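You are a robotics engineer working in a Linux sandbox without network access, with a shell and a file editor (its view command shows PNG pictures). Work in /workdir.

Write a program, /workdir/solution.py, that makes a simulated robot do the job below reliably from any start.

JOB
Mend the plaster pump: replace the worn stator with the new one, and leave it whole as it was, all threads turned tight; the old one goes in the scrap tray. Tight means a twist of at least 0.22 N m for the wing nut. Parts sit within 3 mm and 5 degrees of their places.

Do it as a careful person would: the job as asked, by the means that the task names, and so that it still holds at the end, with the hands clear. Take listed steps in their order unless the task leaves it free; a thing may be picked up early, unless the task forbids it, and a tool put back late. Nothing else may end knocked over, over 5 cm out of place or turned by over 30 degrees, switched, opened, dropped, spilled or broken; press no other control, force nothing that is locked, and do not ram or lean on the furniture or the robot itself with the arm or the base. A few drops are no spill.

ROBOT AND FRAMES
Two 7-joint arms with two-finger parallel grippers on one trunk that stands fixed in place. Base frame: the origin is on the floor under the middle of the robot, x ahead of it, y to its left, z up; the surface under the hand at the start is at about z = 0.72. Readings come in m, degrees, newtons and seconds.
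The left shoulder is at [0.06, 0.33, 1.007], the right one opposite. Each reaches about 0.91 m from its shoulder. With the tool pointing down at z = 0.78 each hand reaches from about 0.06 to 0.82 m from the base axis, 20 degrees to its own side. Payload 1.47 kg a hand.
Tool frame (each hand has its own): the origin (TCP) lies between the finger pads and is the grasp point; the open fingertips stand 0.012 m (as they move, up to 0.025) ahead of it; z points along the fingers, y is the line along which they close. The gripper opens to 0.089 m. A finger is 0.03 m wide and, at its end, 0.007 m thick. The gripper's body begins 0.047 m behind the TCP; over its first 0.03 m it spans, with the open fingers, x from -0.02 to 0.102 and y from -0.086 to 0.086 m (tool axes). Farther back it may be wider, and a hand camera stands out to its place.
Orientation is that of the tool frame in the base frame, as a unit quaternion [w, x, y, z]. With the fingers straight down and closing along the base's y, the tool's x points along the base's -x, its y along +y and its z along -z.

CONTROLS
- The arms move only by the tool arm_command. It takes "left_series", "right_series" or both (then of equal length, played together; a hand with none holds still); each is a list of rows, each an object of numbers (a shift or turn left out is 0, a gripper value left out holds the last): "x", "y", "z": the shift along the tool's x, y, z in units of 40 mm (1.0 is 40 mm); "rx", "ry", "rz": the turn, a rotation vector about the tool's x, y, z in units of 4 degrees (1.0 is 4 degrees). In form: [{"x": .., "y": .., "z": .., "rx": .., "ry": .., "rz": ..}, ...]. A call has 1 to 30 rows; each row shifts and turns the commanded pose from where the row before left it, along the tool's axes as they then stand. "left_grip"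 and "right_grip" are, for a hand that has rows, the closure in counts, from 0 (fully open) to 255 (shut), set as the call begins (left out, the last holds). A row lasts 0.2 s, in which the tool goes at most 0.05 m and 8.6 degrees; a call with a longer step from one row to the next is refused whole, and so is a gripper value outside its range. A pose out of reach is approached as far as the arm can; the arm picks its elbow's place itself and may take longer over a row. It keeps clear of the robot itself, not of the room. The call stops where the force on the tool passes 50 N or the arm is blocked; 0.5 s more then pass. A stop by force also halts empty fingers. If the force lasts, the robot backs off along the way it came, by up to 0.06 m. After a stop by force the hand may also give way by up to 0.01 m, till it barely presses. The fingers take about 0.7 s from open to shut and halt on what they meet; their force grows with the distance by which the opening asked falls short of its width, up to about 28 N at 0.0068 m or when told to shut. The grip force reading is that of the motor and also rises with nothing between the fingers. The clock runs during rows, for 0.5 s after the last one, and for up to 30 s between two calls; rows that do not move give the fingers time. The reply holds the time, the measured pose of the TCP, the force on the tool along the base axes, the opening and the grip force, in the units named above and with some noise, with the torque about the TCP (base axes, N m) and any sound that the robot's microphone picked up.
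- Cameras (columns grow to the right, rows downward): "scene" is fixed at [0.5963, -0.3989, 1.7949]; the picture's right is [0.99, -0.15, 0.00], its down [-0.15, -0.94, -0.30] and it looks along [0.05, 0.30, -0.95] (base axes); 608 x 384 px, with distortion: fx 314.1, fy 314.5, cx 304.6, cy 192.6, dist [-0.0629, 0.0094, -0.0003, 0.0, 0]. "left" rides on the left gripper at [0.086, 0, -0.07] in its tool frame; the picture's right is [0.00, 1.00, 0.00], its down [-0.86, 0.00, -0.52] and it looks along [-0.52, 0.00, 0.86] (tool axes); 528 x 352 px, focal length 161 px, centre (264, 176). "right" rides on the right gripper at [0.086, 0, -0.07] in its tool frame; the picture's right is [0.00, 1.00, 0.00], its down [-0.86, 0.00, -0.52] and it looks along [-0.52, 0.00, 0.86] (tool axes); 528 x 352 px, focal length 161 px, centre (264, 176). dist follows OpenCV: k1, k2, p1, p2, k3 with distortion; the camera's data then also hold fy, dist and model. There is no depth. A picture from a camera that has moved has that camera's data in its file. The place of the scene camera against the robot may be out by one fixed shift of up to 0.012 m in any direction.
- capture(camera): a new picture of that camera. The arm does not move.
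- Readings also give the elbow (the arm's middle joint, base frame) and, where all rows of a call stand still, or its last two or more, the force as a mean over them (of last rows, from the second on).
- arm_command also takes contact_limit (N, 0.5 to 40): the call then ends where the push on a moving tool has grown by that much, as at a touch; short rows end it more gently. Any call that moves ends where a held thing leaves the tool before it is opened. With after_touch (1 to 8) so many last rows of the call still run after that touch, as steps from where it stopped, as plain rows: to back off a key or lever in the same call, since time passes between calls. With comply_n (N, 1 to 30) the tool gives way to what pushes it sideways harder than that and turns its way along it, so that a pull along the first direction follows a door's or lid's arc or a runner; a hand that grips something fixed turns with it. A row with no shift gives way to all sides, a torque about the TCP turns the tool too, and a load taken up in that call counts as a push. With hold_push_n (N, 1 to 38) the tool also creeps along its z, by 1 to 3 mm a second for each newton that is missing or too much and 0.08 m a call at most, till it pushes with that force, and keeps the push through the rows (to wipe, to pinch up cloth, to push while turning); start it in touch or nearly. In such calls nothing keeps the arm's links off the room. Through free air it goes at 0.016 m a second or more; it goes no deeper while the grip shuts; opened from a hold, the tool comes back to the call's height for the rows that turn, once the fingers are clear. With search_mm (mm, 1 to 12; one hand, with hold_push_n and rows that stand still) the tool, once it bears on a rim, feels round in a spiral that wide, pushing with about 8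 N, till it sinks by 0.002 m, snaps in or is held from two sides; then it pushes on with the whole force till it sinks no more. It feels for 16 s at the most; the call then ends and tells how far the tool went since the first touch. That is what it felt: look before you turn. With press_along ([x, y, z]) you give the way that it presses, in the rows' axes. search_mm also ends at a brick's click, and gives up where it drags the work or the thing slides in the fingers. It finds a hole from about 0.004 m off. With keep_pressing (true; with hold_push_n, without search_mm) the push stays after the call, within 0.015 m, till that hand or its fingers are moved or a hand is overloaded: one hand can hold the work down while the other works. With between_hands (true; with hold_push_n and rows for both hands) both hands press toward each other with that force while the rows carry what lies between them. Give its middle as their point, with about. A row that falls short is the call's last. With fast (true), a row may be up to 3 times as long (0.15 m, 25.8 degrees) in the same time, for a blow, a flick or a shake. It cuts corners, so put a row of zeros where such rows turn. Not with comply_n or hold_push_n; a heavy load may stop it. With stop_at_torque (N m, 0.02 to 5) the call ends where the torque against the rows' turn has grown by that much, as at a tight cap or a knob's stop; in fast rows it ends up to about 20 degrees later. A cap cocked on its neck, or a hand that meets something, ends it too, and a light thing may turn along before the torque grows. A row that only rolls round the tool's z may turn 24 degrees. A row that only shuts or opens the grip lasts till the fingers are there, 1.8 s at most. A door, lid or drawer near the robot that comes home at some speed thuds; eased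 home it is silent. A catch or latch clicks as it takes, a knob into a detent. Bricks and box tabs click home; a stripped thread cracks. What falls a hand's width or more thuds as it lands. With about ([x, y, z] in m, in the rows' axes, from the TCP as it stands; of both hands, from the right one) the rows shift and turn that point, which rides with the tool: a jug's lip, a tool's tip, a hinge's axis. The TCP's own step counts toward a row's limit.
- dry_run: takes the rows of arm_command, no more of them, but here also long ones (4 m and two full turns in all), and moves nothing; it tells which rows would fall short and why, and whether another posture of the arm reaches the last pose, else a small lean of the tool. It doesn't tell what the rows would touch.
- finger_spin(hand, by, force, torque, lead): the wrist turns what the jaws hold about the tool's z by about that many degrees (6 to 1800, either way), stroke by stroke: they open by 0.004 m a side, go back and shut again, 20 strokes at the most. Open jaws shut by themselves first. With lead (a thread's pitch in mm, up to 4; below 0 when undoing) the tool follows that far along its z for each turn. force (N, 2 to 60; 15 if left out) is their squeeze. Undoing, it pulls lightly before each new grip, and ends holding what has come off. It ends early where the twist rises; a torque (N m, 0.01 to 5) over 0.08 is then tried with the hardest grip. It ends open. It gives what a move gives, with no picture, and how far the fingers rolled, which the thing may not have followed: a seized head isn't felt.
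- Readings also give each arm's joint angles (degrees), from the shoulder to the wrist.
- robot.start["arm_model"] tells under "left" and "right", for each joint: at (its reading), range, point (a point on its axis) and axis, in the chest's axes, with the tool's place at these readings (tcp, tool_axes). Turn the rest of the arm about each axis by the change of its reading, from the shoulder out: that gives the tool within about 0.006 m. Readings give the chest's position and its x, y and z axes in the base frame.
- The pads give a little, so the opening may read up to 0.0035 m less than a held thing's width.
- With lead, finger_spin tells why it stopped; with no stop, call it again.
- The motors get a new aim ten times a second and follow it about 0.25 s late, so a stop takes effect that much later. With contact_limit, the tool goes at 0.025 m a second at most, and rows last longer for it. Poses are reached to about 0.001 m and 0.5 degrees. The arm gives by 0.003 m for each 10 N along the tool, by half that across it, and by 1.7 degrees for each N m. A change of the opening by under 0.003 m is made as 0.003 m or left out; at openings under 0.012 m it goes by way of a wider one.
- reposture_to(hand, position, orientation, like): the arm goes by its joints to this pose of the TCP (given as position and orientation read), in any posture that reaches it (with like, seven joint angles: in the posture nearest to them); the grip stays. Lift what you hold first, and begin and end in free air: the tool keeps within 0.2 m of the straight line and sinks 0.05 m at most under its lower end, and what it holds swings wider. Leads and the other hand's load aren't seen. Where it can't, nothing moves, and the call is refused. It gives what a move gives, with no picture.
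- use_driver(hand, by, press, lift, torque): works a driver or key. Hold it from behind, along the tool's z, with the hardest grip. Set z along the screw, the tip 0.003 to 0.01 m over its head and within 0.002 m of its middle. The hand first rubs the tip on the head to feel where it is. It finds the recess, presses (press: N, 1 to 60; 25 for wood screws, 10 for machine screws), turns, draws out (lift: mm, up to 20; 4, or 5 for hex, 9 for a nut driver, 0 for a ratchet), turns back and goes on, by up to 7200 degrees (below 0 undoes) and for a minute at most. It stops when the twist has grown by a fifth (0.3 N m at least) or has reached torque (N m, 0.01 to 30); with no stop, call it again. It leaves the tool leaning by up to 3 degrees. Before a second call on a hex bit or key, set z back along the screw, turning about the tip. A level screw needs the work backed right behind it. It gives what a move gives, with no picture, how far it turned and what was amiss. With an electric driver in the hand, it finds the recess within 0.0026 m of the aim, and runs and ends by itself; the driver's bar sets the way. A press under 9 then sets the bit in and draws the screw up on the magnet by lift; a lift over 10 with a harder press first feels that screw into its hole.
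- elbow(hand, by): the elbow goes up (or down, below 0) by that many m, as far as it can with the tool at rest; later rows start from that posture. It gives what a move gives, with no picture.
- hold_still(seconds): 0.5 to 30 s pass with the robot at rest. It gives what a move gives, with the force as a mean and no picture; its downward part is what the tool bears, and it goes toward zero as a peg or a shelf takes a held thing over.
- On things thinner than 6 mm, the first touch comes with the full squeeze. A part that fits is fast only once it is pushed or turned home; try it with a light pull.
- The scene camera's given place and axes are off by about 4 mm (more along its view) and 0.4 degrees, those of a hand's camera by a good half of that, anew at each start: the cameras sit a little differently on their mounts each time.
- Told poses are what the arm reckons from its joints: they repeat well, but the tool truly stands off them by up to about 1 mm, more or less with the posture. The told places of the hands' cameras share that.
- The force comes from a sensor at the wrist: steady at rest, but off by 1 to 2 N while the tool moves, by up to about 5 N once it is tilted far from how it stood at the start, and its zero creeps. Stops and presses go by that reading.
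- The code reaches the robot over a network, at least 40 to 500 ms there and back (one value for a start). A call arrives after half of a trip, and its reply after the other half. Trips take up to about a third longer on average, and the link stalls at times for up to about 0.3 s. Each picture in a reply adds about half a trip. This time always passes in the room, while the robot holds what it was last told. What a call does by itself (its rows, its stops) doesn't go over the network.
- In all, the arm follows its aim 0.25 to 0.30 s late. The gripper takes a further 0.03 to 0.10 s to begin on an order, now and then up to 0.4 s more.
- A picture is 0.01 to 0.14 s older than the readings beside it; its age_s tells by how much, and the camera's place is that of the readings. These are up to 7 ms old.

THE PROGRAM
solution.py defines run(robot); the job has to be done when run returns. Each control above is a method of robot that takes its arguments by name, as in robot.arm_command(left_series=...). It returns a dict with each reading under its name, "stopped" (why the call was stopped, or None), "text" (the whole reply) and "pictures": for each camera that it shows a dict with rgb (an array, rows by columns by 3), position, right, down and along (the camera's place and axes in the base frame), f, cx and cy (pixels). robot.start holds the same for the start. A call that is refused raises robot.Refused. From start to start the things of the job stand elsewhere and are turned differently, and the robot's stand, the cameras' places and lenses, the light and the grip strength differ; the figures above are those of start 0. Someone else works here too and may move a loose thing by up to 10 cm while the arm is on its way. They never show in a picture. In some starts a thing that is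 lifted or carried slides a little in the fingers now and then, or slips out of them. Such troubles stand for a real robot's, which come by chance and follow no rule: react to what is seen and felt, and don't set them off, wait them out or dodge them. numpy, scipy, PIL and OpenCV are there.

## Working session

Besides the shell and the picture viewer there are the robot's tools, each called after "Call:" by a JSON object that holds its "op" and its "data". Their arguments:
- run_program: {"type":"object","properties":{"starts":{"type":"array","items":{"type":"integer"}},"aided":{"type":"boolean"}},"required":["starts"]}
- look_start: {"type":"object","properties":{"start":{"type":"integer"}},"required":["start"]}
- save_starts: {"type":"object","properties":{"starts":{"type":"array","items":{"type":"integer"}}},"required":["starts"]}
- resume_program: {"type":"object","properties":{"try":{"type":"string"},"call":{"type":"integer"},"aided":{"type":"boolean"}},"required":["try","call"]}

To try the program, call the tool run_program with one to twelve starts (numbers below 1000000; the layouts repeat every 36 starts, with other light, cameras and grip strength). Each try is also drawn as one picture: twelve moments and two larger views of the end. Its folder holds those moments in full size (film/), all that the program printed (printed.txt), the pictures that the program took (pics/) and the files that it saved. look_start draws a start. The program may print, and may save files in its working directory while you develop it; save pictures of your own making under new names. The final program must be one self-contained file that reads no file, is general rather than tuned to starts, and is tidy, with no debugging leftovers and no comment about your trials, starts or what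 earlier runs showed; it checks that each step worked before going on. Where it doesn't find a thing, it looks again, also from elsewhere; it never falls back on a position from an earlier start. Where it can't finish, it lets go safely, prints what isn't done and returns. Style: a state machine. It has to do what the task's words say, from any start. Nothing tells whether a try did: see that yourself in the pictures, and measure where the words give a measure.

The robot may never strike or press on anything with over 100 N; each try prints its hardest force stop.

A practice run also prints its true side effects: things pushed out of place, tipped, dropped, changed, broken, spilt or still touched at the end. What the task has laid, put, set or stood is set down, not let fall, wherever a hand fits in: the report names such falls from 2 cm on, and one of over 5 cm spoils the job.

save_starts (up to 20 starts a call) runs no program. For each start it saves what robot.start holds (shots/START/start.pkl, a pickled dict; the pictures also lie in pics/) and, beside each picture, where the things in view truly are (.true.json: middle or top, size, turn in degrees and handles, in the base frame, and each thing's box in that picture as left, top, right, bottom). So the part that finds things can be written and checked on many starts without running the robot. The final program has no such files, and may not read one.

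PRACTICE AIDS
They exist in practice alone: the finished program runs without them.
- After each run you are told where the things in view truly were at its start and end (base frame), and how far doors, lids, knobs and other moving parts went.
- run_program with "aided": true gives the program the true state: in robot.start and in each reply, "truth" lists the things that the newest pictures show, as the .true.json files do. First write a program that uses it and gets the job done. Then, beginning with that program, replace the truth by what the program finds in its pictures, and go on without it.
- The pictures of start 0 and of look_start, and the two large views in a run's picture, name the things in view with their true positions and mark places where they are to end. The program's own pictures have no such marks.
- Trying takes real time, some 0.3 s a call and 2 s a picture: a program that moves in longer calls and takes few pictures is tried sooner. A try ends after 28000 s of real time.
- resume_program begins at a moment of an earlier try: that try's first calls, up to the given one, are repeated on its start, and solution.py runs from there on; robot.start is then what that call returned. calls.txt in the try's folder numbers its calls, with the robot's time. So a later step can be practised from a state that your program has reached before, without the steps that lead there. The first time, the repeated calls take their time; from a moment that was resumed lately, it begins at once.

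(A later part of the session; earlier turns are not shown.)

```bash
cd /workdir && cat src/c_shape.py src/d_find.py
```

```text
# ---------------------------------------------------------------- shapes

def circle(radius, x=0.0, corners=20):
    angles = np.arange(corners) * 2 * np.pi / corners
    return np.c_[x + radius * np.cos(angles), radius * np.sin(angles)]


def rectangle(length, width):
    return np.array([(1, 1), (-1, 1), (-1, -1), (1, -1)]) * (length / 2, width / 2)


class Prism:
    """A convex outline drawn out from `low` to `high`; `faint` ones hide things but show no edges."""

    def __init__(self, outline, low, high, pose=None, faint=False):
        pose = pose or Pose((0, 0, 0))
        self.outline, self.low, self.high, self.pose, self.faint = outline, low, high, pose, faint
        count = len(outline)
        bottom, top = (pose(np.c_[outline, np.full(count, z)]) for z in (low, high))
        along = np.roll(bottom, -1, 0) - bottom
        up = pose.R[:, 2]
        sides = np.cross(along, up)
        sides /= np.linalg.norm(sides, axis=1, keepdims=True)
        self.corners = np.r_[bottom, top]
        self.top = self.corners[:, 2].max()
        self.normals = np.r_[sides, [up, -up]]
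        self.offsets = np.r_[(sides * bottom).sum(1), up @ top[0], -up @ bottom[0]]
        rounded = count > 8
        self.lines = []     # (from, to, the two faces' normals, shows only as an outline)
        for i in range(count):
            j = (i + 1) % count
            self.lines += [(top[i], top[j], up, sides[i], False), (bottom[i], bottom[j], -up, sides[i], False),
                           (bottom[j], top[j], sides[i], sides[j], rounded)]

    def placed(self, pose):
        return Prism(self.outline, self.low, self.high, pose * self.pose, self.faint)

    @property
    def column(self):
        """All from its top down to the bench, and stout enough not to pass between the points of the hand."""
        plan = self.corners[:, :2]
        plan = np.r_[plan, plan.mean(0) + circle(0.012, corners=8)].astype(np.float32)
        return Prism(cv2.approxPolyDP(cv2.convexHull(plan), 0.0005, True)[:, 0].astype(float), BENCH, self.top)

    @property
    def is_ledge(self):
        """Whether something could come to rest on top of it."""
        return self.pose.lean < 1 and np.ptp(self.outline, axis=0).min() > 0.031

    def covers(self, points):
        """Which of these level places (x, y) lie on its top."""
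        return self.distance(np.insert(points, 2, self.top, axis=-1)) < 0.004

    def blocks(self, points, eye):
        """Which of the lines from these points to the eye run through the prism."""
        start = points @ self.normals.T - self.offsets + 0.0002
        rate = (eye - points) @ self.normals.T
        with np.errstate(divide='ignore', invalid='ignore'):
            cut = -start / rate
        enter = np.where(rate < 0, cut, 0).max(1)
        leave = np.where(rate >= 0, cut, 1).min(1)
        return enter < leave

    def distance(self, points):
        """Roughly how far points lie outside (below 0: inside)."""
        return (points @ self.normals.T - self.offsets).max(-1)

    def sunk(self, points):
        """How deep the deepest of these points lies in it, or under it if nothing fits in there."""
        faces = (self.normals[:, 2] > -0.99) | (-self.offsets > BENCH + 0.01)
        return (self.offsets - points @ self.normals.T)[:, faces].min(1).max()


class Shape:
    """Prisms, and rings (radius, x, z, facing) drawn on their level faces, as sampled edges."""

    def __init__(self, prisms, rings=(), spacing=0.003):
        self.prisms, self.rings = prisms, list(rings)
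        lines = [line for prism in prisms if not prism.faint for line in prism.lines]
        for radius, x, z, facing in rings:
            ring = np.c_[circle(radius, x), np.full(20, z)]
            lines += [(a, b, UP * facing, UP * facing, False) for a, b in zip(ring, np.roll(ring, -1, 0))]
        samples = []
        for a, b, first, second, outline_only in lines:
            length = np.linalg.norm(b - a)
            count = max(1, round(length / spacing))
            samples += [np.r_[a + (b - a) * (k + 0.5) / count, (b - a) / length, first, second, outline_only]
                        for k in range(count)]
        samples = np.array(samples)
        self.points, self.tangents, self.first, self.second = np.split(samples[:, :12], 4, axis=1)
        self.outline_only = samples[:, 12] > 0
        self.corners = np.concatenate([prism.corners for prism in prisms])
        self.middle = (self.corners.max(0) + self.corners.min(0)) / 2
        self.body = np.concatenate([points[::max(1, len(points) // 60)] for points in (self.corners, self.points)])

    def placed(self, pose):
        return [prism.placed(pose) for prism in self.prisms]

    def resting(self, rotation):
        """Its pose, so turned, on the plane z = 0 with its middle over the origin."""
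        return Pose(-at_height(rotation @ self.middle, (self.corners @ rotation[2]).min()), rotation)

    def lowest(self, pose):
        return pose(self.corners)[:, 2].min()

    def edges(self, pose, view, hiders=()):
        """The edge samples that the view should show: their indices, pixels and image normals."""
        eye = pose.inverse()(view.camera.p)
        sight = eye - self.points
        first, second = (sight * self.first).sum(1) > 0, (sight * self.second).sum(1) > 0
        index = np.flatnonzero((first ^ second) | (first & second & ~self.outline_only))
        for prism in self.prisms:
            index = index[~prism.blocks(self.points[index], eye)]
        for prism in hiders:
            index = index[~prism.blocks(pose(self.points[index]), view.camera.p)]
        pixels = view.project(pose(self.points[index]))
        along = view.project(pose(self.points[index] + 0.001 * self.tangents[index])) - pixels
        length = np.linalg.norm(along, axis=1, keepdims=True)
        keep = view.sees(pixels) & (length[:, 0] > 0.35 * np.median(length) if len(index) else False)
        return index[keep], pixels[keep], (along[keep] / length[keep])[:, ::-1] * (1, -1)


WING = np.array([(0.005, 0.003), (0.011, 0.003), (0.0195, 0.012), (0.0195, 0.019), (0.0165, 0.023),
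                 (0.012, 0.0215), (0.005, 0.012)])
NUT = Shape([Prism(circle(0.0084), 0, 0.013)]
            + [Prism(WING, -WING_THICKNESS / 2, WING_THICKNESS / 2, Pose((0, 0, 0), turn('z', yaw) @ turn('x', 90)))
               for yaw in (0, 180)],
            rings=[(0.004, 0, 0.013, 1), (0.004, 0, 0, -1)], spacing=0.0015)
FLANGE = Shape([Prism(rectangle(0.146, PLATE_WIDTH), 0.0045, PLATE_TOP),
                Prism(circle(0.020), PLATE_TOP, PLATE_TOP + 0.003, faint=True),
                Prism(circle(0.015), PLATE_TOP, SPOUT_TOP - 0.016, faint=True),
                Prism(circle(0.016), SPOUT_TOP - 0.016, SPOUT_TOP),
                Prism(circle(0.029), 0, 0.0045, faint=True)],
               rings=[(0.0103, 0, SPOUT_TOP, 1), (0.027, 0, 0, -1)]
               + [(0.0052, x, z, facing) for x in (-ROD_X, ROD_X) for z, facing in ((PLATE_TOP, 1), (0.0045, -1))])
STATOR = Shape([Prism(circle(STATOR_R, corners=24), 0, STATOR_H)],
               rings=[(radius, 0, z, facing) for radius in (0.0218, 0.0118) for z, facing in ((STATOR_H, 1), (0, -1))])
TRAY = Shape([Prism(rectangle(0.004, 0.16) + (x, 0), 0, 0.035) for x in (-0.073, 0.073)]
             + [Prism(rectangle(0.15, 0.004) + (0, y), 0, 0.035) for y in (-0.078, 0.078)]
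             + [Prism(rectangle(0.15, 0.16), 0, TRAY_FLOOR - BENCH, faint=True)])
INLET = np.array([(side * x, side * y) for side in (1, -1)
                  for x, y in ((0.072, 0.013), (0.021, 0.034), (-0.021, 0.034), (-0.072, 0.013))])
FRAME = Shape([Prism(rectangle(0.19, 0.11), 0, 0.008),
               Prism(INLET, 0.008, 0.023, faint=True),
               Prism(circle(0.011), 0.023, 0.115, faint=True)]
              + [Prism(circle(0.004, x, 10), 0.023, ROD_TOP - BENCH, faint=True) for x in (-ROD_X, ROD_X)])
PUMP = Shape(FRAME.prisms + FLANGE.placed(Pose(UP * (FLANGE_SEAT - BENCH)))
             + [Prism(circle(STATOR_R), 0.026, 0.122, faint=True)]
             + [Prism(rectangle(0.041, 0.017), 0, 0.023, Pose((x, 0, NUT_SEAT - BENCH)), faint=True)
                for x in (-ROD_X, ROD_X)],
             rings=[(0.0103, 0, FLANGE_SEAT - BENCH + SPOUT_TOP, 1)])


# ---------------------------------------------------------------- fitting shapes to pictures

LEVEL = (0, 1, 5)               # a pose's freedoms: shifts along and turns about x, y, z
FREE = (0, 1, 2, 3, 4, 5)


def edge_response(view, pixels, normals, blur):
    """From -1 to 1: how well the picture's edges at these pixels run across the normals."""
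    xx, xy, yy = np.moveaxis(view.read(view.tensor(blur), pixels), -1, 0)
    nx, ny = normals[..., 0], normals[..., 1]
    return ((xx - yy) * (nx * nx - ny * ny) + 4 * xy * nx * ny) * view.sees(pixels)


def sweep(shape, poses, views, reach, step, hiders=(), blur=1.5, axes=np.eye(3)):
    """Slide each pose about along the first two axes; returns each one's best (score, pose), best first."""
    line = np.arange(-round(reach / step), round(reach / step) + 1) * step
    shifts = np.array([(x, y, 0.0) for x in line for y in line]) @ axes.T
    results = []
    for pose in poses:
        total, count = np.zeros(len(shifts)), 1
        for view in views:
            index, _, normals = shape.edges(pose, view, hiders)
            thin = slice(None, None, max(1, len(index) // 90))
            points = pose(shape.points[index[thin]])
            total += edge_response(view, view.project(points + shifts[:, None]), normals[thin], blur).sum(1)
            count += len(points)
        best = int(np.argmax(total))
        results.append((total[best] / max(count, 40), pose.shifted(shifts[best])))
    return sorted(results, key=lambda result: -result[0])


def find_edges(view, pixels, normals, reach):
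    """Offsets along the normals to the nearest strong edges, and their contrasts."""
    steps = np.arange(-reach - 1, reach + 1.01, 0.25)
    tangents = normals[:, ::-1] * (1, -1)
    profile = 0
    for aside in (-0.7, 0.0, 0.7):
        spots = (pixels + aside * tangents)[:, None] + steps[:, None] * normals[:, None]
        profile = profile + cv2.remap(view.rgb, spots.astype(np.float32), None, cv2.INTER_LINEAR) / 3
    slope = np.linalg.norm(ndimage.gaussian_filter1d(profile, 2.0, axis=1, order=1), axis=-1) * 4
    slope /= profile.mean((1, 2))[:, None] + 15
    inner = slope[:, 1:-1]
    peak = (inner >= slope[:, :-2]) & (inner > slope[:, 2:]) & (abs(steps[1:-1]) <= reach)
    merit = np.where(peak, np.minimum(inner, 0.5) * np.exp(-0.5 * (steps[1:-1] / reach) ** 2), 0)
    rows, best = np.arange(len(pixels)), merit.argmax(1) + 1
    before, at, after = (slope[rows, best + k] for k in (-1, 0, 1))
    fine = np.clip(0.5 * (before - after) / np.minimum(before - 2 * at + after, -1e-9), -1, 1)
    return steps[best] + 0.25 * fine, np.where(merit.max(1) > 0, at, 0)


def nudged(pose, change, axes):
    return Pose(pose.p + axes @ change[:3], from_rotvec(axes @ change[3:]) @ pose.R)


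def refine(shape, pose, views, freedoms=LEVEL, hiders=(), mount=None, reaches=(3, 2.5, 2, 1.5), axes=np.eye(3)):
    """Pull the shape's edges onto the pictures' edges; returns the pose and the share that lie on one.

    With `mount` (changed in place) the hand camera's seat on the gripper is fitted along with it."""
    count = len(freedoms) + (0 if mount is None else 6)
    matched = 0.0
    for reach in reaches:
        normal, gradient = np.eye(count) * 1e3, np.zeros(count)
        normal[:len(freedoms), :len(freedoms)] *= np.diag([30 if k < 3 else 0.03 for k in freedoms])
        hits = []
        for view in views:
            index, pixels, normals = shape.edges(pose, view, hiders)
            if len(index) < 5:
                continue
            offsets, contrast = find_edges(view, pixels, normals, reach)
            slack = max(1.0, 0.0009 * view.focal[0] / np.linalg.norm(view.camera.p - pose.p))
            hits.append((contrast > 0.06) & (abs(offsets) < slack))
            weights = np.minimum(contrast / 0.2, 1) ** 2 / (1 + (offsets / (0.35 * reach)) ** 2)
            points = shape.points[index]
            moved = [view.project(nudged(pose, 1e-5 * np.eye(6)[k], axes)(points)) for k in freedoms]
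            if mount is not None:
                for change in 1e-5 * np.eye(6):
                    view.remount(mount + change)
                    moved.append(view.project(pose(points)))
                view.remount(mount)
            jacobian = ((np.array(moved) - pixels) * normals).sum(-1).T / 1e-5
            normal += jacobian.T @ (jacobian * weights[:, None])
            gradient += jacobian.T @ (weights * offsets)
        if not hits:
            return pose, 0.0
        if mount is not None:
            prior = 4.0 / np.array([0.003] * 3 + [0.005] * 3) ** 2
            normal[-6:, -6:] += np.diag(prior)
            gradient[-6:] -= prior * mount
        step = np.linalg.solve(normal, gradient)
        change = np.zeros(6)
        change[list(freedoms)] = step[:len(freedoms)]
        pose = nudged(pose, change, axes)
        if mount is not None:
            mount += step[-6:]
            for view in views:
                view.remount(mount)
        matched = float(np.concatenate(hits).mean())
    return pose, matched


# ---------------------------------------------------------------- finding things

class Grid:
    """A square of level cells about a point, for laying pictures over each other."""

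    def __init__(self, centre, reach, cell=0.004):
        self.cell = cell
        line = np.arange(-round(reach / cell), round(reach / cell) + 1) * cell
        self.xy = np.stack(np.meshgrid(centre[0] + line, centre[1] + line, indexing='ij'), -1)

    def layers(self, views, colour, z):
        """For each view, which cells at height z show this colour class, and which it sees at all."""
        points = np.dstack([self.xy, np.full(self.xy.shape[:2], z)])
        pixels = [view.project(points) for view in views]
        seen = np.array([view.sees(p) for view, p in zip(views, pixels)])
        return np.array([view.read(getattr(view, colour), p) for view, p in zip(views, pixels)]) & seen, seen

    def share(self, views, colour, z):
        shows, seen = self.layers(views, colour, z)
        return (shows.sum(0) / (seen.sum(0) + 0.2)).astype(np.float32)

    def mean(self, image, outline, hole=None, yaw=0.0):
        """The image's mean within an outline (less a hole) set down on each cell."""
        half = int(np.linalg.norm(outline, axis=1).max() / self.cell) + 1
        kernel = np.zeros((2 * half + 1,) * 2, np.float32)
        for polygon, value in ((outline, 1), (hole, 0)):
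            if polygon is not None:
                cells = polygon @ turn('z', yaw)[:2, :2].T / self.cell + half
                cv2.fillConvexPoly(kernel, np.rint(cells[:, ::-1]).astype(np.int32), value)
        return cv2.filter2D(image, -1, kernel / kernel.sum(), borderType=cv2.BORDER_CONSTANT)

    def peaks(self, score, count, floor, spacing):
        """Up to `count` (score, cell index) of the best places that lie apart."""
        score, found = score.copy(), []
        while len(found) < count and score.max() > floor:
            index = np.unravel_index(score.argmax(), score.shape)
            found.append((float(score[index]), index))
            score[np.linalg.norm(self.xy - self.xy[index], axis=-1) < spacing] = -np.inf
        return found

    def index(self, points):
        cells = np.rint((np.asarray(points)[..., :2] - self.xy[0, 0]) / self.cell).astype(int)
        cells = np.clip(cells, 0, len(self.xy) - 1)
        return cells[..., 0], cells[..., 1]


def pump_candidates(views):
    """Rough poses of the pump, likeliest first: a grey plate over a slate one, with bench all round."""
    grid = Grid((0.6, 0.0), 0.75, 0.006)
    base, plate = rectangle(0.19, 0.11), rectangle(0.146, PLATE_WIDTH)
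    low = grid.share(views, 'grey', BENCH + 0.008) + grid.share(views, 'slate', BENCH + 0.008)
    high = grid.share(views, 'grey', NUT_SEAT)
    bare = grid.layers(views, 'wood', BENCH)[0].any(0).astype(np.float32)
    yaws = np.arange(-90, 90, 7.5)
    scores = np.array([(grid.mean(low, base, yaw=yaw) + grid.mean(high, plate, yaw=yaw))
                       * grid.mean(bare, rectangle(0.25, 0.17), base, yaw) ** 2 for yaw in yaws])
    scores *= abs(grid.xy[..., 0] - 0.6) < 0.35
    return [Pose.upright(grid.xy[index], BENCH, yaws[scores[:, index[0], index[1]].argmax()])
            for _, index in grid.peaks(scores.max(0), 3, 0.4, 0.1)]


def fit_pump(views, guess, mount):
    """The pump's pose from hand pictures at several headings, or None; fits the camera's seat too."""
    poses = [Pose.upright(guess.p, BENCH, guess.yaw + change) for change in range(-24, 25, 3)]
    pose = sweep(PUMP, poses, views, 0.036, 0.004, blur=2.0)[0][1]
    pose, matched = refine(PUMP, pose, views, mount=mount, reaches=(7, 6, 5, 4, 3, 2.5, 2, 1.5, 1.5))
    return pose if matched > 0.7 else None


def find_tray(views, near, reach):
    """The red tray's pose, or None; part of it may be out of sight."""
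    grid = Grid(near, reach + 0.12)
    red, seen = grid.layers(views, 'red', BENCH + 0.025)
    votes = ((2.0 * red - seen).sum(0) / (seen.sum(0) + 0.2)).astype(np.float32)
    outline, yaws = rectangle(0.15, 0.16), np.arange(0, 180, 6)
    inside = np.array([grid.mean(votes, outline, yaw=yaw) for yaw in yaws])
    scores = inside - 0.7 * np.array([grid.mean(votes, outline * 1.3, outline, yaw) for yaw in yaws])
    scores[inside < 0.3] = 0
    for _, index in grid.peaks(scores.max(0), 1, 0.5, 0.1):
        rough = Pose.upright(grid.xy[index], BENCH, yaws[scores[:, index[0], index[1]].argmax()])
        return refine(TRAY, rough, views, reaches=(5, 4, 3, 2))[0]
    return None


def patches(colour, outline, heights, normal=None):
    """Points on a face (or, without a normal, on a round wall) that should show this colour."""
    points = np.array([(x, y, z) for x, y in outline for z in heights])
    normals = points * (1, 1, 0) if normal is None else np.tile(normal, (len(points), 1))
    return colour, points, normals / np.linalg.norm(normals, axis=1, keepdims=True)


def towering(prisms, level):
    return [prism for prism in prisms if prism.top > level + 0.012]


def tilts(axis, *angles, period=360):
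    """Ways to lie: each a turn from upright, and the yaw after which it looks the same again."""
    return [(turn(axis, angle), period) for angle in angles]


class Kind:
    """What a loose part looks like, the ways it rests on a level, and ways it may lean on other things."""

    SWEEP = 0.04, 0.004, 2.5        # reach, step and blur of the first, rough fit
    TRIES = 2                       # rough fits that are followed up
    SKYWARD = -0.2                  # faces turned lower than this do not show their colour

    def __init__(self, shape, colours, girth, paint, least, rests, leans=()):
        self.shape, self.colours, self.girth, self.paint, self.least = shape, colours, girth, paint, least
        self.rests, self.leans = list(rests), list(leans)

    def painted(self, pose, views, hiders):
        """The smallest share, over its colours, of the visible patches that show that colour."""
        shares = [1.0]
        for colour, points, normals in self.paint:
            hits = []
            for view in views:
                eye = pose.inverse()(view.camera.p)
                sight = eye - points
                facing = (sight * normals).sum(1) / np.linalg.norm(sight, axis=1)
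                keep = (facing > 0.35) & (normals @ pose.R[2] > self.SKYWARD) & view.sees(view.project(pose(points)))
                for prism in self.shape.prisms:
                    keep &= ~prism.blocks(points, eye)
                for prism in hiders:
                    keep &= ~prism.blocks(pose(points), view.camera.p)
                hits += list(view.read(getattr(view, colour), view.project(pose(points[keep]))))
            if len(hits) > 3:
                shares.append(np.mean(hits))
        return min(shares)

    def settle(self, poses, views, reach, hiders, freedoms=LEVEL, axes=np.eye(3), blur=1.5, trust=0.0):
        """The best (quality, pose) near these poses, or None if none is good enough."""
        step = min(0.0016 * blur, self.girth / 6)
        fits = []
        for _, pose in sweep(self.shape, poses, views, reach, step, hiders, blur, axes)[:3]:
            pose, matched = refine(self.shape, pose, views, freedoms, hiders, axes=axes,
                                   reaches=np.arange(2 * blur, 1.4, -0.5))
            score = sweep(self.shape, [pose], views, 0, step, hiders, blur=0.7)[0][0]
            painted = max(trust, self.painted(pose, views, hiders)) if matched > 0.6 and score > self.least else 0
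            if painted > 0.6:
                in_sight = sum(len(self.shape.edges(pose, view, hiders)[0]) for view in views)
                fits.append((matched ** 2 * score * painted * math.sqrt(in_sight), pose))
        return max(fits, key=lambda fit: fit[0], default=None)

    def confirm(self, views, expected, hiders=()):
        """The part's exact pose if it lies about as expected, else None; right on the spot, its edges will do."""
        poses = [expected.turned(expected(self.shape.middle), UP, yaw) for yaw in (0, -8, 8)]
        fits = self.settle(poses, views, 0.012, hiders), self.settle([expected], views, 0, hiders, trust=1.0)
        return max(filter(None, fits), key=lambda fit: fit[0], default=(0, None))[1]

    def held(self, view, tool, expected):
        """The part's pose between the fingers, where it can slide and swing but not much else."""
        axes = tool.R[:, [2, 0, 1]]
        poses = [expected.turned(tool.p, axes[:, 2], swing) for swing in range(-30, 31, 5)]
        fit = self.settle(poses, [view], 0.024, (), (0, 1, 2, 5), axes, 2.5)
        return fit and fit[1]

    def spots(self, views, earlier, grid, level, hiders, odds=1.0):
        """(Evidence, place) where the part's colours show on a level, and did not in the earlier views."""
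        def shows(views):
            views = [view.mask(towering(hiders, level), 1) for view in views]
            return sum(weight * grid.share(views, colour, height) for colour, weight in self.colours.items())

        height = level + min(self.shape.middle[2], 0.025)
        fresh = np.maximum(shows(views) - shows(earlier), 0) if earlier else shows(views)
        evidence = (0.4 * grid.mean(fresh, circle(self.girth)) + grid.mean(fresh, circle(2 * self.girth))
                    - 0.8 * grid.mean(fresh, circle(4.5 * self.girth), circle(3 * self.girth))) * odds
        return [(weight, at_height(grid.xy[index], level))
                for weight, index in grid.peaks(evidence, 6, 0.04, 2 * self.girth)]

    def grid(self, centre, reach):
        return Grid(centre, reach, min(0.004, self.girth / 4))

    def fits(self, views, spot, ways, hiders):
        """(Quality, pose) for each way of lying that fits the pictures at a spot and leaves other things room."""
        fits, (reach, step, blur) = [], self.SWEEP
        for rotation, period in ways:
            poses = [Pose.upright(spot, spot[2], yaw) * self.shape.resting(rotation) for yaw in range(0, period, 12)]
            rough = []
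            for _, pose in sweep(self.shape, poses, views, reach, step, hiders, blur):
                if len(rough) < self.TRIES and all(angle_between(pose, other) > 20 for other in rough):
                    rough.append(pose)
            fits += [self.settle([pose], views, 0, hiders, FREE, blur=blur) for pose in rough]
            poses = [pose.turned(pose(self.shape.middle), UP, yaw) for pose in rough for yaw in (-6, -3, 0, 3, 6)]
            fits.append(self.settle(poses, views, 3 * step, hiders, FREE, blur=min(blur, 1.5)))
        return [fit for fit in fits if fit and self.shape.lowest(fit[1]) > BENCH - 0.005
                and all(prism.sunk(fit[1](self.shape.corners)) < 0.004 for prism in hiders)]

    def bedded(self, pose, degrees):
        """The pose, put exactly into the nearest of the part's rests if that is within so many degrees."""
        up = max((pose.R @ up for up in self.ups(pose)), key=lambda up: up[2])
        if up[2] < math.cos(math.radians(degrees)):
            return pose
        level = self.shape.lowest(pose)
        spot = at_height(pose(self.shape.middle), level if level > BENCH + 0.003 else BENCH)
        return Pose(spot) * self.shape.resting(levelling(up) @ pose.R)

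    def ups(self, pose):
        """The part's directions that are up in its rests; it looks the same after half a turn about its z."""
        return [rotation[2] * (sign, sign, 1) for rotation, _ in self.rests for sign in (1, -1)]


class SteelKind(Kind):
    """A part whose upright faces mirror the bench."""

    SKYWARD = 0.5


class SmallKind(Kind):
    """A part too small and shiny to be told by patches of paint."""

    SWEEP = 0.018, 0.0015, 0.75
    TRIES = 5

    def painted(self, pose, views, hiders):
        """By how much its colours show more within its outline than round about."""
        prisms, contrasts = self.shape.placed(pose), []
        for view in views:
            shows = sum(weight * getattr(view, colour) for colour, weight in self.colours.items())
            view = view.mask(towering(hiders, pose.p[2]), 1)
            clear = [view.mask(prisms, margin).usable > 0 for margin in (0, 2, 8)]
            inside, around = (view.usable > 0) & ~clear[0], clear[1] & ~clear[2]
            if inside.sum() > 20 and around.sum() > 40:
                contrasts.append(shows[inside].mean() - 1.5 * shows[around].mean())
        return 2 * sum(contrasts) / (len(contrasts) + 0.3)


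class RoundKind(Kind):
    """A part that stands on either end and lies on any side."""

    def ups(self, pose):
        side = pose.R[2] * (1, 1, 0) + (1e-9, 0, 0)
        return [UP, -UP, side / np.linalg.norm(side)]


STATOR_WAYS = tilts('y', 0, period=1) + tilts('y', 90, period=180), tilts('y', 20, 40, 58, 74)
STATOR_ENDS = [patches('dull', circle(0.016, corners=8), [STATOR_H], UP),
               patches('dull', circle(0.016, corners=8), [0], -UP)]
STATOR_WALL = circle(STATOR_R, corners=12), (0.02, 0.05, 0.08)
NEW_STATOR = RoundKind(STATOR, {'orange': 1.0, 'black': 0.4}, 0.022, STATOR_ENDS + [patches('orange', *STATOR_WALL)],
                       0.5, *STATOR_WAYS)
WORN_STATOR = RoundKind(STATOR, {'dull': 1.0}, 0.022, STATOR_ENDS + [patches('drab', *STATOR_WALL)], 0.4, *STATOR_WAYS)
FLANGE_FACES = ([patches('grey', np.r_[rectangle(0.13, 0.045), rectangle(0.07, 0.045)], [z], normal)
                 for z, normal in ((PLATE_TOP, UP), (0.0045, -UP))]
                + [patches('grey', [(x, y) for x in np.linspace(-0.06, 0.06, 7)], [0.009], (0, y, 0))
                   for y in (-PLATE_WIDTH / 2, PLATE_WIDTH / 2)])
OUTLET_FLANGE = SteelKind(FLANGE, {'grey': 1.0}, 0.028, FLANGE_FACES, 0.28,
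                          tilts('x', 0, 180, period=180) + tilts('x', 111),
                          tilts('x', 20, 130) + tilts('y', 15, 35, 150))
WING_NUT = SmallKind(NUT, {'brass': 1.0, 'speck': 0.3}, 0.009, [], 0.15,
                     tilts('x', 0, 180, period=180) + tilts('x', 120)
                     + [(turn('x', 90) @ turn('z', roll), 360) for roll in (-15, 15)], tilts('x', 45))
```

```bash
cd /workdir && cat dev/wrap.py; cat dev/lg.sh; ls runs | tail -20
```

```text
# ======== development wrapper ========
import pickle as _pk, time as _time, traceback as _tb, sys as _sys
_real_run = run
DROP = __DROP__; MAXDROP = 2
class _Spy:
    def __init__(s, r):
        s.r = r; s.start = r.start; s.Refused = r.Refused; s.n = 0; s.log = open('log.txt', 'w'); s.pics = 0; s.clock = 0; s.dropped = set(); s.recs = []
    def _who(s):
        f = _sys._getframe(2); names = []
        while f:
            if f.f_code.co_name not in ('run', '_command', 'follow', '<module>', 'call', 'move'): names.append(f.f_code.co_name)
            if f.f_code.co_name == 'run': break
            f = f.f_back
        return '/'.join(names[::-1])
    def inject(s, name, k, who):
        site = s.job.site
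        if not DROP or name != 'arm_command' or not who.endswith('travel') or not site or not site.at('hand') or 'stand_up' in who: return
        key = [x for x in k if x.endswith('_series')][0]; rows = k[key]; part = site.at('hand'); tag = (id(part), site.worn.place == 'tray')
        if len(rows) < 9 or tag in s.dropped or len(s.dropped) >= MAXDROP: return
        rng = np.random.default_rng(int(abs(site.pump.p[0]) * 1e7) % 100000 + s.n)
        if rng.random() > DROP.get(part.name, 0): return
        s.dropped.add(tag); cut = int(rng.integers(2, len(rows) - 2)); g = key[:-6] + 'grip'
        amp = float(rng.choice([0.2, 1.0])); wob = dict(ry=amp * float(rng.uniform(-2, 2)), rx=amp * float(rng.uniform(-1, 1)))
        s.r.arm_command(**{key: rows[:cut] + [wob]})
        s.r.arm_command(**{key: rows[cut:cut + 2], g: 0 if s.opening > 0.03 else 150})
        s.r.arm_command(**{key: [dict(z=-0.3, ry=-wob['ry'], rx=-wob['rx'])]})
        rep = s.r.arm_command(**{key: [{}] * 2, g: 255}); rep = dict(rep, stopped='INJECTED DROP'); print('inject', part.name, cut, len(rows))
        return rep
    def __getattr__(s, name):
        def call(**k):
            s.n += 1; who = s._who()
            rep = s.inject(name, k, who) or getattr(s.r, name)(**k)
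            if name == 'capture':
                s.pics += 1
                pic = {c: dict(p, rgb=cv2.imencode('.png', np.asarray(p['rgb']))[1]) for c, p in rep['pictures'].items()}
                _pk.dump({'pictures': pic, 'truth': rep.get('truth'), 'who': who, 'opening': s.opening, 'site': s.job.site and dict(pump=(s.job.site.pump.p, s.job.site.pump.R), tray=s.job.site.tray and (s.job.site.tray.p, s.job.site.tray.R), parts=[(p.place, p.pose.p, p.pose.R, p.in_hand and (p.in_hand.p, p.in_hand.R)) for p in s.job.site.parts]), 'mount': s.job.arms.get(k['camera'], s.job.arms['left']).mount.copy()}, open('p%03d.pkl' % s.n, 'wb'))
                print(s.n, who, 'PIC', file=s.log)
            else:
                h = k.get('hand') or ('left' if 'left_series' in k else 'right')
                if h + '_position' in rep:
                    s.clock = rep['clock']; s.opening = rep[h + '_opening']
                    w, x, y, z = rep[h + '_orientation']; P = Pose(rep[h + '_position'], Rotation.from_quat([x, y, z, w]).as_matrix())
                    ex = [l for l in rep['text'].split('\n') if l and not l.startswith(('clock', 'left_', 'right_', 'chest', 'stopped')) and 'allow a turn' not in l]
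                    print(s.n, 't%.0f' % s.clock, who, 'r%d' % len(k.get(h + '_series', [])), rep[h + '_position'], 'h%.1f l%.0f' % (wrap(heading_of(P)), P.lean), 'F', rep[h + '_ft_force'], 'T%.2f' % rep[h + '_torque'][2], 'o%.4f' % s.opening,
                          'J', [round(j) for j in rep[h + '_joint angles']], (rep.get('stopped') or '')[:170], ex or '', file=s.log)
                    s.recs.append((s.n, s.clock, who, P.p, P.R, s.opening, rep.get('truth')))
            T = {}
            for t in rep.get('truth') or []:
                if t['name'] in ('wing nut', 'outlet flange', 'worn stator', 'new stator', 'worm scrap'): T.setdefault(t['name'][:5], []).append((t.get('centre') or t.get('top'), t.get('yaw'), t.get('tilt')))
            ch = {k2: v for k2, v in T.items() if s.T.get(k2) != v}; s.T.update(T)
            if ch: print('      #', ch, file=s.log)
            s.log.flush()
            return rep
        return call
def run(robot):
    spy = _Spy(robot); spy.T = {}; spy.opening = 0.0888; t0 = _time.time()
    _pk.dump(robot.start, open('start.pkl', 'wb'))
    job = spy.job = Job(spy)
    import builtins
    real_bg = Site.best_grasp; shifted = []
    def bg(site, part):
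        rng = np.random.default_rng(int(abs(site.pump.p[0]) * 1e7) % 100000 + spy.n)
        if part.place == 'bench' and not shifted and rng.random() < DROP.get('shift', 0):
            a = rng.uniform(0, 6.28); d = rng.uniform(0.02, 0.1); shifted.append(1)
            part.pose = part.pose.shifted(np.array([np.cos(a) * d, np.sin(a) * d, 0])); print('inject shift', part.name, round(d, 3))
        return real_bg(site, part)
    Site.best_grasp = bg
    def say(*a):
        builtins.print('[%d t%.0f]' % (spy.n, spy.clock), *a); builtins.print('!!!', *a, file=spy.log)
    globals()['print'] = lambda *a, **k: builtins.print(*a, **k) if k else say(*a)
    try:
        job.run()
    except Exception:
        builtins.print(_tb.format_exc()[-900:])
    _pk.dump(spy.recs, open('recs.pkl', 'wb'))
    builtins.print('calls', spy.n, 'pics', spy.pics, 'clock', spy.clock, 'real %.0f' % (_time.time() - t0))
#!/bin/bash
# lg.sh run from to
awk -v a=$2 -v b=$3 '/^[0-9]/{n=$1} n>=a&&n<=b' /workdir/runs/$1/log.txt | sed -E 's/stopped in row ([0-9]+) \([a-z]+ hand\): (.{25}).*/STOP\1 \2/; s/hover_over/ho/; s/close_in/ci/; s/travel/tr/; s/, /,/g' | if [ -z "$4" ]; then sed 's/J \[[^]]*\]//'; else cat; fi | cut -c1-230
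027_start128
027_start129
027_start130
027_start131
027_start132
027_start133
027_start134
027_start135
028_start129
028_start132
028_start133
028_start135
028_start136
028_start137
028_start138
028_start139
028_start140
028_start141
028_start142
028_start143
```

```bash
cd /workdir && ls runs/028_start143 | head -30; grep -n '!!!' runs/028_start143/log.txt | head -50; cat runs/028_start143/printed.txt | head -50
```

```text
calls.txt
film
film.png
log.txt
p005.pkl
p007.pkl
p009.pkl
p011.pkl
p013.pkl
p015.pkl
p089.pkl
p091.pkl
p093.pkl
p095.pkl
p117.pkl
p119.pkl
p121.pkl
p124.pkl
p145.pkl
p149.pkl
p168.pkl
p170.pkl
p172.pkl
p175.pkl
p177.pkl
p179.pkl
p181.pkl
p185.pkl
p187.pkl
p189.pkl
119:!!! inject wing nut 5 27
122:!!! unscrew_nut: the part slipped out of the fingers
157:!!! look_for_part: the arm does not get there
226:!!! inject worn stator 12 24
229:!!! scrap_stator: the part slipped out of the fingers
246:!!! inject shift worn stator 0.051
249:!!! scrap_stator: the worn stator is not where it was
271:!!! scrap_stator: the worn stator was not reached: the fingers met something
305:!!! scrap_stator: the arm does not get there
341:!!! scrap_stator: the arm does not get there
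375:!!! scrap_stator: the arm does not get there
408:!!! scrap_stator: the arm does not get there
443:!!! scrap_stator: the arm does not get there
478:!!! scrap_stator: the arm does not get there
513:!!! scrap_stator: the arm does not get there
547:!!! scrap_stator: the arm does not get there
583:!!! scrap_stator: the arm does not get there
618:!!! scrap_stator: the arm does not get there
661:!!! scrap_stator: the worn stator does not come free
685:!!! scrap_stator: the worn stator does not come free
708:!!! scrap_stator: the worn stator does not come free
731:!!! scrap_stator: the worn stator does not come free
754:!!! scrap_stator: the worn stator does not come free
789:!!! scrap_stator: the arm does not get there
824:!!! scrap_stator: the arm does not get there
857:!!! scrap_stator: the arm does not get there
872:!!! recover: the arm was stopped (stopped in row 3 (right hand): the held thing left the tool; the commanded pose is now the measured one)
901:!!! scrap_stator: the arm does not get there
902:!!! not done: worn stator in the tray, new stator fitted, flange on, nuts tight
[84 t247] inject wing nut 5 27
[84 t254] unscrew_nut: the part slipped out of the fingers
[110 t333] look_for_part: the arm does not get there
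[163 t474] inject worn stator 12 24
[163 t482] scrap_stator: the part slipped out of the fingers
[179 t524] inject shift worn stator 0.051
[181 t546] scrap_stator: the worn stator is not where it was
[199 t602] scrap_stator: the worn stator was not reached: the fingers met something
[222 t672] scrap_stator: the arm does not get there
[243 t720] scrap_stator: the arm does not get there
[264 t769] scrap_stator: the arm does not get there
[285 t821] scrap_stator: the arm does not get there
[306 t872] scrap_stator: the arm does not get there
[327 t923] scrap_stator: the arm does not get there
[348 t974] scrap_stator: the arm does not get there
[369 t1024] scrap_stator: the arm does not get there
[390 t1076] scrap_stator: the arm does not get there
[411 t1126] scrap_stator: the arm does not get there
[440 t1200] scrap_stator: the worn stator does not come free
[459 t1249] scrap_stator: the worn stator does not come free
[478 t1299] scrap_stator: the worn stator does not come free
[497 t1349] scrap_stator: the worn stator does not come free
[516 t1399] scrap_stator: the worn stator does not come free
[541 t1469] scrap_stator: the arm does not get there
[562 t1524] scrap_stator: the arm does not get there
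[583 t1573] scrap_stator: the arm does not get there
[590 t1595] recover: the arm was stopped (stopped in row 3 (right hand): the held thing left the tool; the commanded pose is now the measured one)
[609 t1637] scrap_stator: the arm does not get there
[609 t1637] not done: worn stator in the tray, new stator fitted, flange on, nuts tight
calls 615 pics 85 clock 1666.7 real 3329
```

```bash
cd /workdir && dev/lg.sh 028_start143 160 245
```

```text
160 t470 scrap_stator/pick/take/jaws/pause r2 [0.6596,-0.1411,0.8306] h-30.1 l15 F [-0.9,-0.8,0.7] T0.02 o0.0482   
161 t472 scrap_stator/pick/feel r7 [0.6597,-0.1416,0.861] h-30.1 l15 F [-0.4,-0.6,-3.6] T0.02 o0.0482   
      # {'worn ': [([0.658,-0.141,0.826],-45.0,0)]}
162 t474 scrap_stator/pick/pause r2 [0.6596,-0.1415,0.8607] h-30.1 l15 F [-0.2,-0.7,-3.4] T0.01 o0.0482   
!!! inject worn stator 12 24
163 t482 scrap_stator/tr r24 [0.5258,-0.0794,0.9988] h29.8 l15 F [0.5,-0.5,0.2] T0.02 o0.0000  INJECTED DROP 
      # {'worn ': [([0.417,-0.069,0.748],-48.0,90)],'worm ': [([0.406,-0.027,0.724],-42.0,None)]}
!!! scrap_stator: the part slipped out of the fingers
164 t483 recover/release/jaws/pause r2 [0.5258,-0.0794,0.9988] h29.8 l15 F [0.7,-0.4,0.4] T0.02 o0.0241   
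165 t484 recover/back_off r1 [0.5258,-0.0794,0.9988] h29.8 l15 F [0.3,-0.5,0.3] T0.01 o0.0241   
166 t489 look_for_part/find/scan/tr r21 [0.5247,-0.0796,0.9698] h148.2 l0 F [-0.2,-0.6,0.8] T-0.01 o0.0241   
167 t491 look_for_part/find/scan/jaws/pause r2 [0.5245,-0.0797,0.9695] h148.2 l0 F [0.0,-0.6,0.9] T0.00 o0.0889   
168 look_for_part/find/scan/look PIC
169 t493 look_for_part/find/scan/roll r6 [0.5248,-0.0801,0.9696] h28.0 l0 F [-0.2,-0.7,0.6] T-0.01 o0.0889   
170 look_for_part/find/scan/look PIC
171 t496 look_for_part/find/scan/roll r6 [0.5254,-0.0796,0.9693] h-91.9 l0 F [-0.5,-0.5,0.7] T-0.01 o0.0889   
172 look_for_part/find/scan/look PIC
173 t518 look_for_part/find/look_closer/scan/tr r8 [0.3808,-0.1014,0.9695] h-84.7 l0 F [0.1,-0.3,0.6] T-0.01 o0.0889   
174 t519 look_for_part/find/look_closer/scan/jaws/pause r2 [0.381,-0.1013,0.9694] h-84.7 l0 F [0.2,0.0,0.5] T0.00 o0.0889   
175 look_for_part/find/look_closer/scan/look PIC
176 t521 look_for_part/find/look_closer/scan/roll r6 [0.3804,-0.101,0.9691] h35.7 l0 F [0.6,-0.5,0.6] T-0.01 o0.0889   
177 look_for_part/find/look_closer/scan/look PIC
178 t524 look_for_part/find/look_closer/scan/roll r6 [0.381,-0.1013,0.9695] h155.8 l0 F [-0.2,-0.3,0.7] T-0.01 o0.0889   
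179 look_for_part/find/look_closer/scan/look PIC
!!! inject shift worn stator 0.051
180 t546 scrap_stator/pick/ci/tr r22 [0.3913,-0.0358,0.8083] h41.2 l0 F [-0.1,-0.2,0.4] T-0.02 o0.0889   
181 scrap_stator/pick/ci/look PIC
!!! scrap_stator: the worn stator is not where it was
182 t548 recover/back_off r3 [0.3905,-0.0367,0.8482] h41.3 l0 F [0.1,-0.5,0.4] T-0.02 o0.0889   
183 t553 look_for_part/find/scan/tr r21 [0.4115,-0.0183,0.9694] h-78.4 l0 F [0.0,-0.3,0.3] T-0.01 o0.0889   
184 t555 look_for_part/find/scan/jaws/pause r2 [0.4114,-0.0183,0.9694] h-78.4 l0 F [-0.2,-0.1,0.3] T-0.01 o0.0889   
185 look_for_part/find/scan/look PIC
186 t557 look_for_part/find/scan/roll r6 [0.4112,-0.0178,0.9693] h41.9 l0 F [0.1,-0.2,0.5] T-0.02 o0.0889   
187 look_for_part/find/scan/look PIC
188 t559 look_for_part/find/scan/roll r6 [0.4114,-0.0178,0.9692] h162.1 l0 F [0.2,-0.5,0.4] T-0.01 o0.0889   
189 look_for_part/find/scan/look PIC
190 t591 scrap_stator/pick/ci/tr r23 [0.3963,-0.0865,0.8089] h41.0 l0 F [0.4,-0.1,0.8] T-0.01 o0.0889   
191 scrap_stator/pick/ci/look PIC
192 t592 scrap_stator/pick/ci/align r1 [0.3972,-0.0872,0.8089] h41.1 l0 F [-0.3,-0.5,0.3] T-0.01 o0.0889   
193 t594 scrap_stator/pick/ci/align r1 [0.3973,-0.0869,0.809] h41.7 l0 F [0.2,-0.2,0.1] T-0.01 o0.0889   
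194 t595 scrap_stator/pick/ci/jaws/pause r2 [0.3972,-0.087,0.8089] h41.7 l0 F [0.1,-0.6,0.1] T-0.01 o0.0742   
195 t598 scrap_stator/pick/ci r12 [0.3969,-0.0866,0.7729] h41.7 l0 F [-1.0,-0.4,2.5] T-0.04 o0.0742  STOP9 the force on the tool cha
      # {'worn ': [([0.417,-0.069,0.749],-48.0,90)]}
196 t599 scrap_stator/pick/ci/back_off r1 [0.397,-0.087,0.7747] h41.6 l0 F [0.0,-0.4,0.4] T-0.01 o0.0742   
      # {'worm ': [([0.406,-0.027,0.724],-41.0,None)]}
197 t600 scrap_stator/pick/ci/jaws/pause r2 [0.3979,-0.0867,0.7759] h41.6 l0 F [1.1,-1.2,2.9] T-0.03 o0.0590   
      # {'worn ': [([0.416,-0.067,0.748],-49.0,90)],'worm ': [([0.405,-0.025,0.724],-42.0,None)]}
198 t601 scrap_stator/pick/ci r6 [0.3976,-0.0866,0.7757] h41.6 l0 F [-0.6,-0.5,2.1] T-0.02 o0.0587  STOP2 the force on the tool cha
199 t602 scrap_stator/pick/ci/back_off r1 [0.397,-0.088,0.7771] h41.6 l0 F [0.2,-0.4,0.4] T-0.01 o0.0587   
!!! scrap_stator: the worn stator was not reached: the fingers met something
200 t604 recover/back_off r3 [0.3977,-0.0876,0.8173] h41.6 l0 F [-0.1,-0.3,0.2] T-0.01 o0.0587   
201 t609 look_for_part/find/scan/tr r22 [0.4189,-0.0694,0.9698] h156.5 l0 F [-0.2,-0.6,0.9] T-0.02 o0.0587   
202 t610 look_for_part/find/scan/jaws/pause r2 [0.4187,-0.0694,0.9689] h156.5 l0 F [0.2,-0.6,0.1] T-0.01 o0.0889   
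203 look_for_part/find/scan/look PIC
204 t612 look_for_part/find/scan/roll r6 [0.4187,-0.0689,0.969] h36.4 l0 F [-0.1,-0.5,0.5] T-0.01 o0.0889   
205 look_for_part/find/scan/look PIC
206 t615 look_for_part/find/scan/roll r6 [0.4195,-0.0692,0.9694] h-83.8 l0 F [-0.2,-0.9,0.5] T-0.02 o0.0889   
207 look_for_part/find/scan/look PIC
208 t639 scrap_stator/pick/ci/tr r23 [0.4436,-0.0434,0.8084] h41.3 l0 F [0.0,0.2,1.2] T-0.03 o0.0889   
209 scrap_stator/pick/ci/look PIC
210 t640 scrap_stator/pick/ci/align r1 [0.4432,-0.0436,0.8082] h41.3 l0 F [0.1,-0.2,0.5] T-0.02 o0.0889   
211 t641 scrap_stator/pick/ci/align r1 [0.4441,-0.0446,0.8081] h41.3 l0 F [-0.1,-0.3,0.5] T-0.02 o0.0889   
212 t643 scrap_stator/pick/ci/jaws/pause r2 [0.4441,-0.0446,0.809] h41.3 l0 F [-0.2,0.0,0.4] T-0.02 o0.0742   
213 t646 scrap_stator/pick/ci r13 [0.4437,-0.044,0.7489] h41.3 l0 F [0.0,-0.2,0.7] T-0.02 o0.0742   
      # {'worn ': [([0.416,-0.067,0.749],-49.0,90)]}
214 t652 scrap_stator/pick/take/jaws/pause r2 [0.4441,-0.0438,0.7493] h41.2 l0 F [-0.8,-0.3,3.9] T-0.05 o0.0508   
      # {'worn ': [([0.416,-0.066,0.748],-49.0,90)],'worm ': [([0.404,-0.012,0.724],-49.0,None)]}
215 t654 scrap_stator/pick/feel r7 [0.4435,-0.0446,0.7769] h41.2 l0 F [0.0,0.0,-5.8] T-0.02 o0.0508   
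      # {'worn ': [([0.415,-0.066,0.775],-49.0,90)],'worm ': [([0.404,-0.013,0.752],-49.0,None)]}
216 t656 scrap_stator/pick/pause r2 [0.4436,-0.0445,0.7768] h41.2 l0 F [-0.1,0.0,-5.5] T-0.02 o0.0508   
      # {'worn ': [([0.416,-0.066,0.775],-49.0,90)],'worm ': [([0.404,-0.012,0.752],-49.0,None)]}
217 t660 scrap_stator/tr r17 [0.4388,-0.038,0.8488] h-29.7 l5 F [-0.3,0.0,-4.9] T-0.01 o0.0508   
      # {'worn ': [([0.408,-0.02,0.847],-120.0,90)],'worm ': [([0.455,0.006,0.819],-120.0,None)]}
218 scrap_stator/look PIC
      # {'worn ': [([0.408,-0.02,0.846],-120.0,90)],'worm ': [([0.454,0.006,0.818],-120.0,None)]}
219 t663 scrap_stator/tr r10 [0.532,0.1022,0.877] h-75.0 l5 F [0.4,0.0,-5.0] T-0.03 o0.0508   
      # {'worn ': [([0.523,0.136,0.875],-169.0,89)],'worm ': [([0.574,0.121,0.847],-165.0,None)]}
220 t665 scrap_stator/tr r6 [0.5321,0.103,0.8475] h-74.8 l5 F [-1.2,-0.8,-4.4] T0.01 o0.0508   
      # {'worn ': [([0.523,0.137,0.846],-168.0,89)],'worm ': [([0.574,0.122,0.818],-165.0,None)]}
221 scrap_stator/look PIC
      # {'worn ': [([0.523,0.137,0.845],-169.0,89)]}
222 t672 scrap_stator/tr r26 [0.5829,0.0565,1.0464] h-19.1 l2 F [0.1,-0.4,-4.9] T-0.02 o0.0508   ['right hand out of reach,approached as far as the arm can: row 19 (row 19: the arm is stretched; short by 0.013 m and 1.0 degrees)']
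      # {'worn ': [([0.55,0.069,1.045],-111.0,90)],'worm ': [([0.591,0.105,1.019],-109.0,None)]}
!!! scrap_stator: the arm does not get there
223 t673 unwind/stow/feel r1 [0.5829,0.0562,1.0464] h-19.1 l2 F [0.1,-0.4,-5.3] T-0.02 o0.0508   
      # {'worn ': [([0.55,0.069,1.045],-110.0,90)],'worm ': [([0.591,0.104,1.019],-109.0,None)]}
224 t682 unwind/stow r21 [0.4214,-0.0634,1.0802] h-19.2 l2 F [-0.1,0.1,-5.2] T-0.02 o0.0508   
      # {'worn ': [([0.388,-0.051,1.079],-110.0,90)],'worm ': [([0.429,-0.015,1.053],-109.0,None)]}
225 t684 unwind/stow/home r0 [0.2996,-0.3605,1.1983] h-7.3 l0 F [0.4,-0.1,-5.2] T-0.02 o0.0508   
      # {'worn ': [([0.264,-0.354,1.197],-99.0,89)]}
226 t685 recover/feel r1 [0.3002,-0.36,1.1982] h-7.2 l0 F [0.2,-0.3,-5.5] T-0.02 o0.0508   
      # {'worn ': [([0.265,-0.354,1.197],-99.0,90)]}
227 t692 recover/park/put_down/tr r25 [0.4794,-0.0325,0.7896] h90.0 l4 F [0.2,-0.1,-4.4] T-0.01 o0.0508   
      # {'worn ': [([0.477,-0.068,0.788],-2.0,90)],'worm ': [([0.431,-0.04,0.761],0.0,None)]}
228 recover/park/put_down/measure_load/look PIC
      # {'worn ': [([0.477,-0.067,0.788],-2.0,90)],'worm ': [([0.43,-0.04,0.761],0.0,None)]}
229 t693 recover/park/put_down/align r1 [0.4804,-0.0326,0.7751] h90.1 l4 F [0.1,0.1,-4.8] T-0.02 o0.0508   
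      # {'worn ': [([0.478,-0.067,0.773],-2.0,90)],'worm ': [([0.432,-0.04,0.746],0.0,None)]}
230 t694 recover/park/put_down/align r1 [0.4841,-0.0365,0.7746] h90.1 l5 F [-0.1,-0.1,-5.4] T-0.02 o0.0508   
      # {'worn ': [([0.482,-0.072,0.773],-1.0,90)],'worm ': [([0.436,-0.045,0.746],0.0,None)]}
231 t698 recover/park/put_down/feel r28 [0.4836,-0.0359,0.7496] h90.2 l3 F [-0.6,-0.3,-2.1] T-0.04 o0.0508  STOP15 the force on the tool cha
      # {'worn ': [([0.481,-0.071,0.749],0.0,90)],'worm ': [([0.434,-0.044,0.725],0.0,None)]}
232 t699 recover/park/put_down/let_go/release/jaws/pause r2 [0.4843,-0.0361,0.7517] h90.2 l4 F [0.0,-0.5,0.3] T-0.01 o0.0745   
      # {'worn ': [([0.482,-0.071,0.748],0.0,90)],'worm ': [([0.434,-0.044,0.724],0.0,None)]}
233 t701 recover/park/put_down/let_go/back_off r3 [0.4788,-0.0367,0.8114] h90.1 l4 F [-0.2,-0.4,0.4] T-0.02 o0.0745   
234 t703 scrap_stator/pick/ci/tr r7 [0.4832,-0.07,0.8066] h90.2 l0 F [-0.3,0.2,0.7] T-0.01 o0.0745   
235 scrap_stator/pick/ci/look PIC
236 t704 scrap_stator/pick/ci/align r1 [0.4837,-0.0712,0.8067] h90.1 l0 F [0.0,0.0,0.7] T-0.02 o0.0745   
237 t706 scrap_stator/pick/ci/align r1 [0.4832,-0.0717,0.8054] h90.2 l0 F [0.3,-0.3,0.7] T-0.01 o0.0745   
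238 t707 scrap_stator/pick/ci/jaws/pause r2 [0.4832,-0.0718,0.8055] h90.1 l0 F [0.3,-0.2,0.7] T-0.01 o0.0745   
239 t710 scrap_stator/pick/ci r12 [0.4833,-0.0719,0.7451] h90.2 l0 F [0.2,-0.4,0.5] T-0.02 o0.0745   
240 t712 scrap_stator/pick/take/jaws/pause r2 [0.4841,-0.0712,0.747] h90.1 l0 F [-0.9,-1.1,4.7] T-0.02 o0.0508   
      # {'worn ': [([0.481,-0.07,0.748],0.0,90)]}
241 t714 scrap_stator/pick/feel r7 [0.4829,-0.0722,0.7746] h90.2 l0 F [0.2,-0.1,-5.5] T-0.02 o0.0508   
      # {'worn ': [([0.48,-0.071,0.776],1.0,90)],'worm ': [([0.432,-0.045,0.751],0.0,None)]}
242 t715 scrap_stator/pick/pause r2 [0.4831,-0.0721,0.7746] h90.2 l0 F [0.1,-0.1,-5.3] T-0.02 o0.0508   
      # {'worn ': [([0.481,-0.071,0.776],1.0,90)],'worm ': [([0.433,-0.044,0.751],0.0,None)]}
243 t720 scrap_stator/tr r28 [0.5896,0.0552,1.0492] h22.1 l0 F [0.6,-0.2,-5.1] T-0.02 o0.0508   ['right hand out of reach,approached as far as the arm can: row 22 (row 22: the arm is stretched; short by 0.007 m and 1.0 degrees)']
      # {'worn ': [([0.589,0.057,1.05],-67.0,90)],'worm ': [([0.596,0.111,1.026],-68.0,None)]}
!!! scrap_stator: the arm does not get there
244 t722 unwind/stow/feel r1 [0.5902,0.0546,1.0498] h22.1 l0 F [0.4,-0.3,-5.0] T-0.02 o0.0508   
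      # {'worn ': [([0.59,0.056,1.051],-67.0,90)],'worm ': [([0.597,0.11,1.026],-68.0,None)]}
245 t730 unwind/stow r21 [0.424,-0.0656,1.0803] h22.0 l0 F [0.1,0.0,-5.2] T-0.03 o0.0508   
      # {'worn ': [([0.423,-0.064,1.081],-68.0,90)],'worm ': [([0.43,-0.01,1.057],-68.0,None)]}
```

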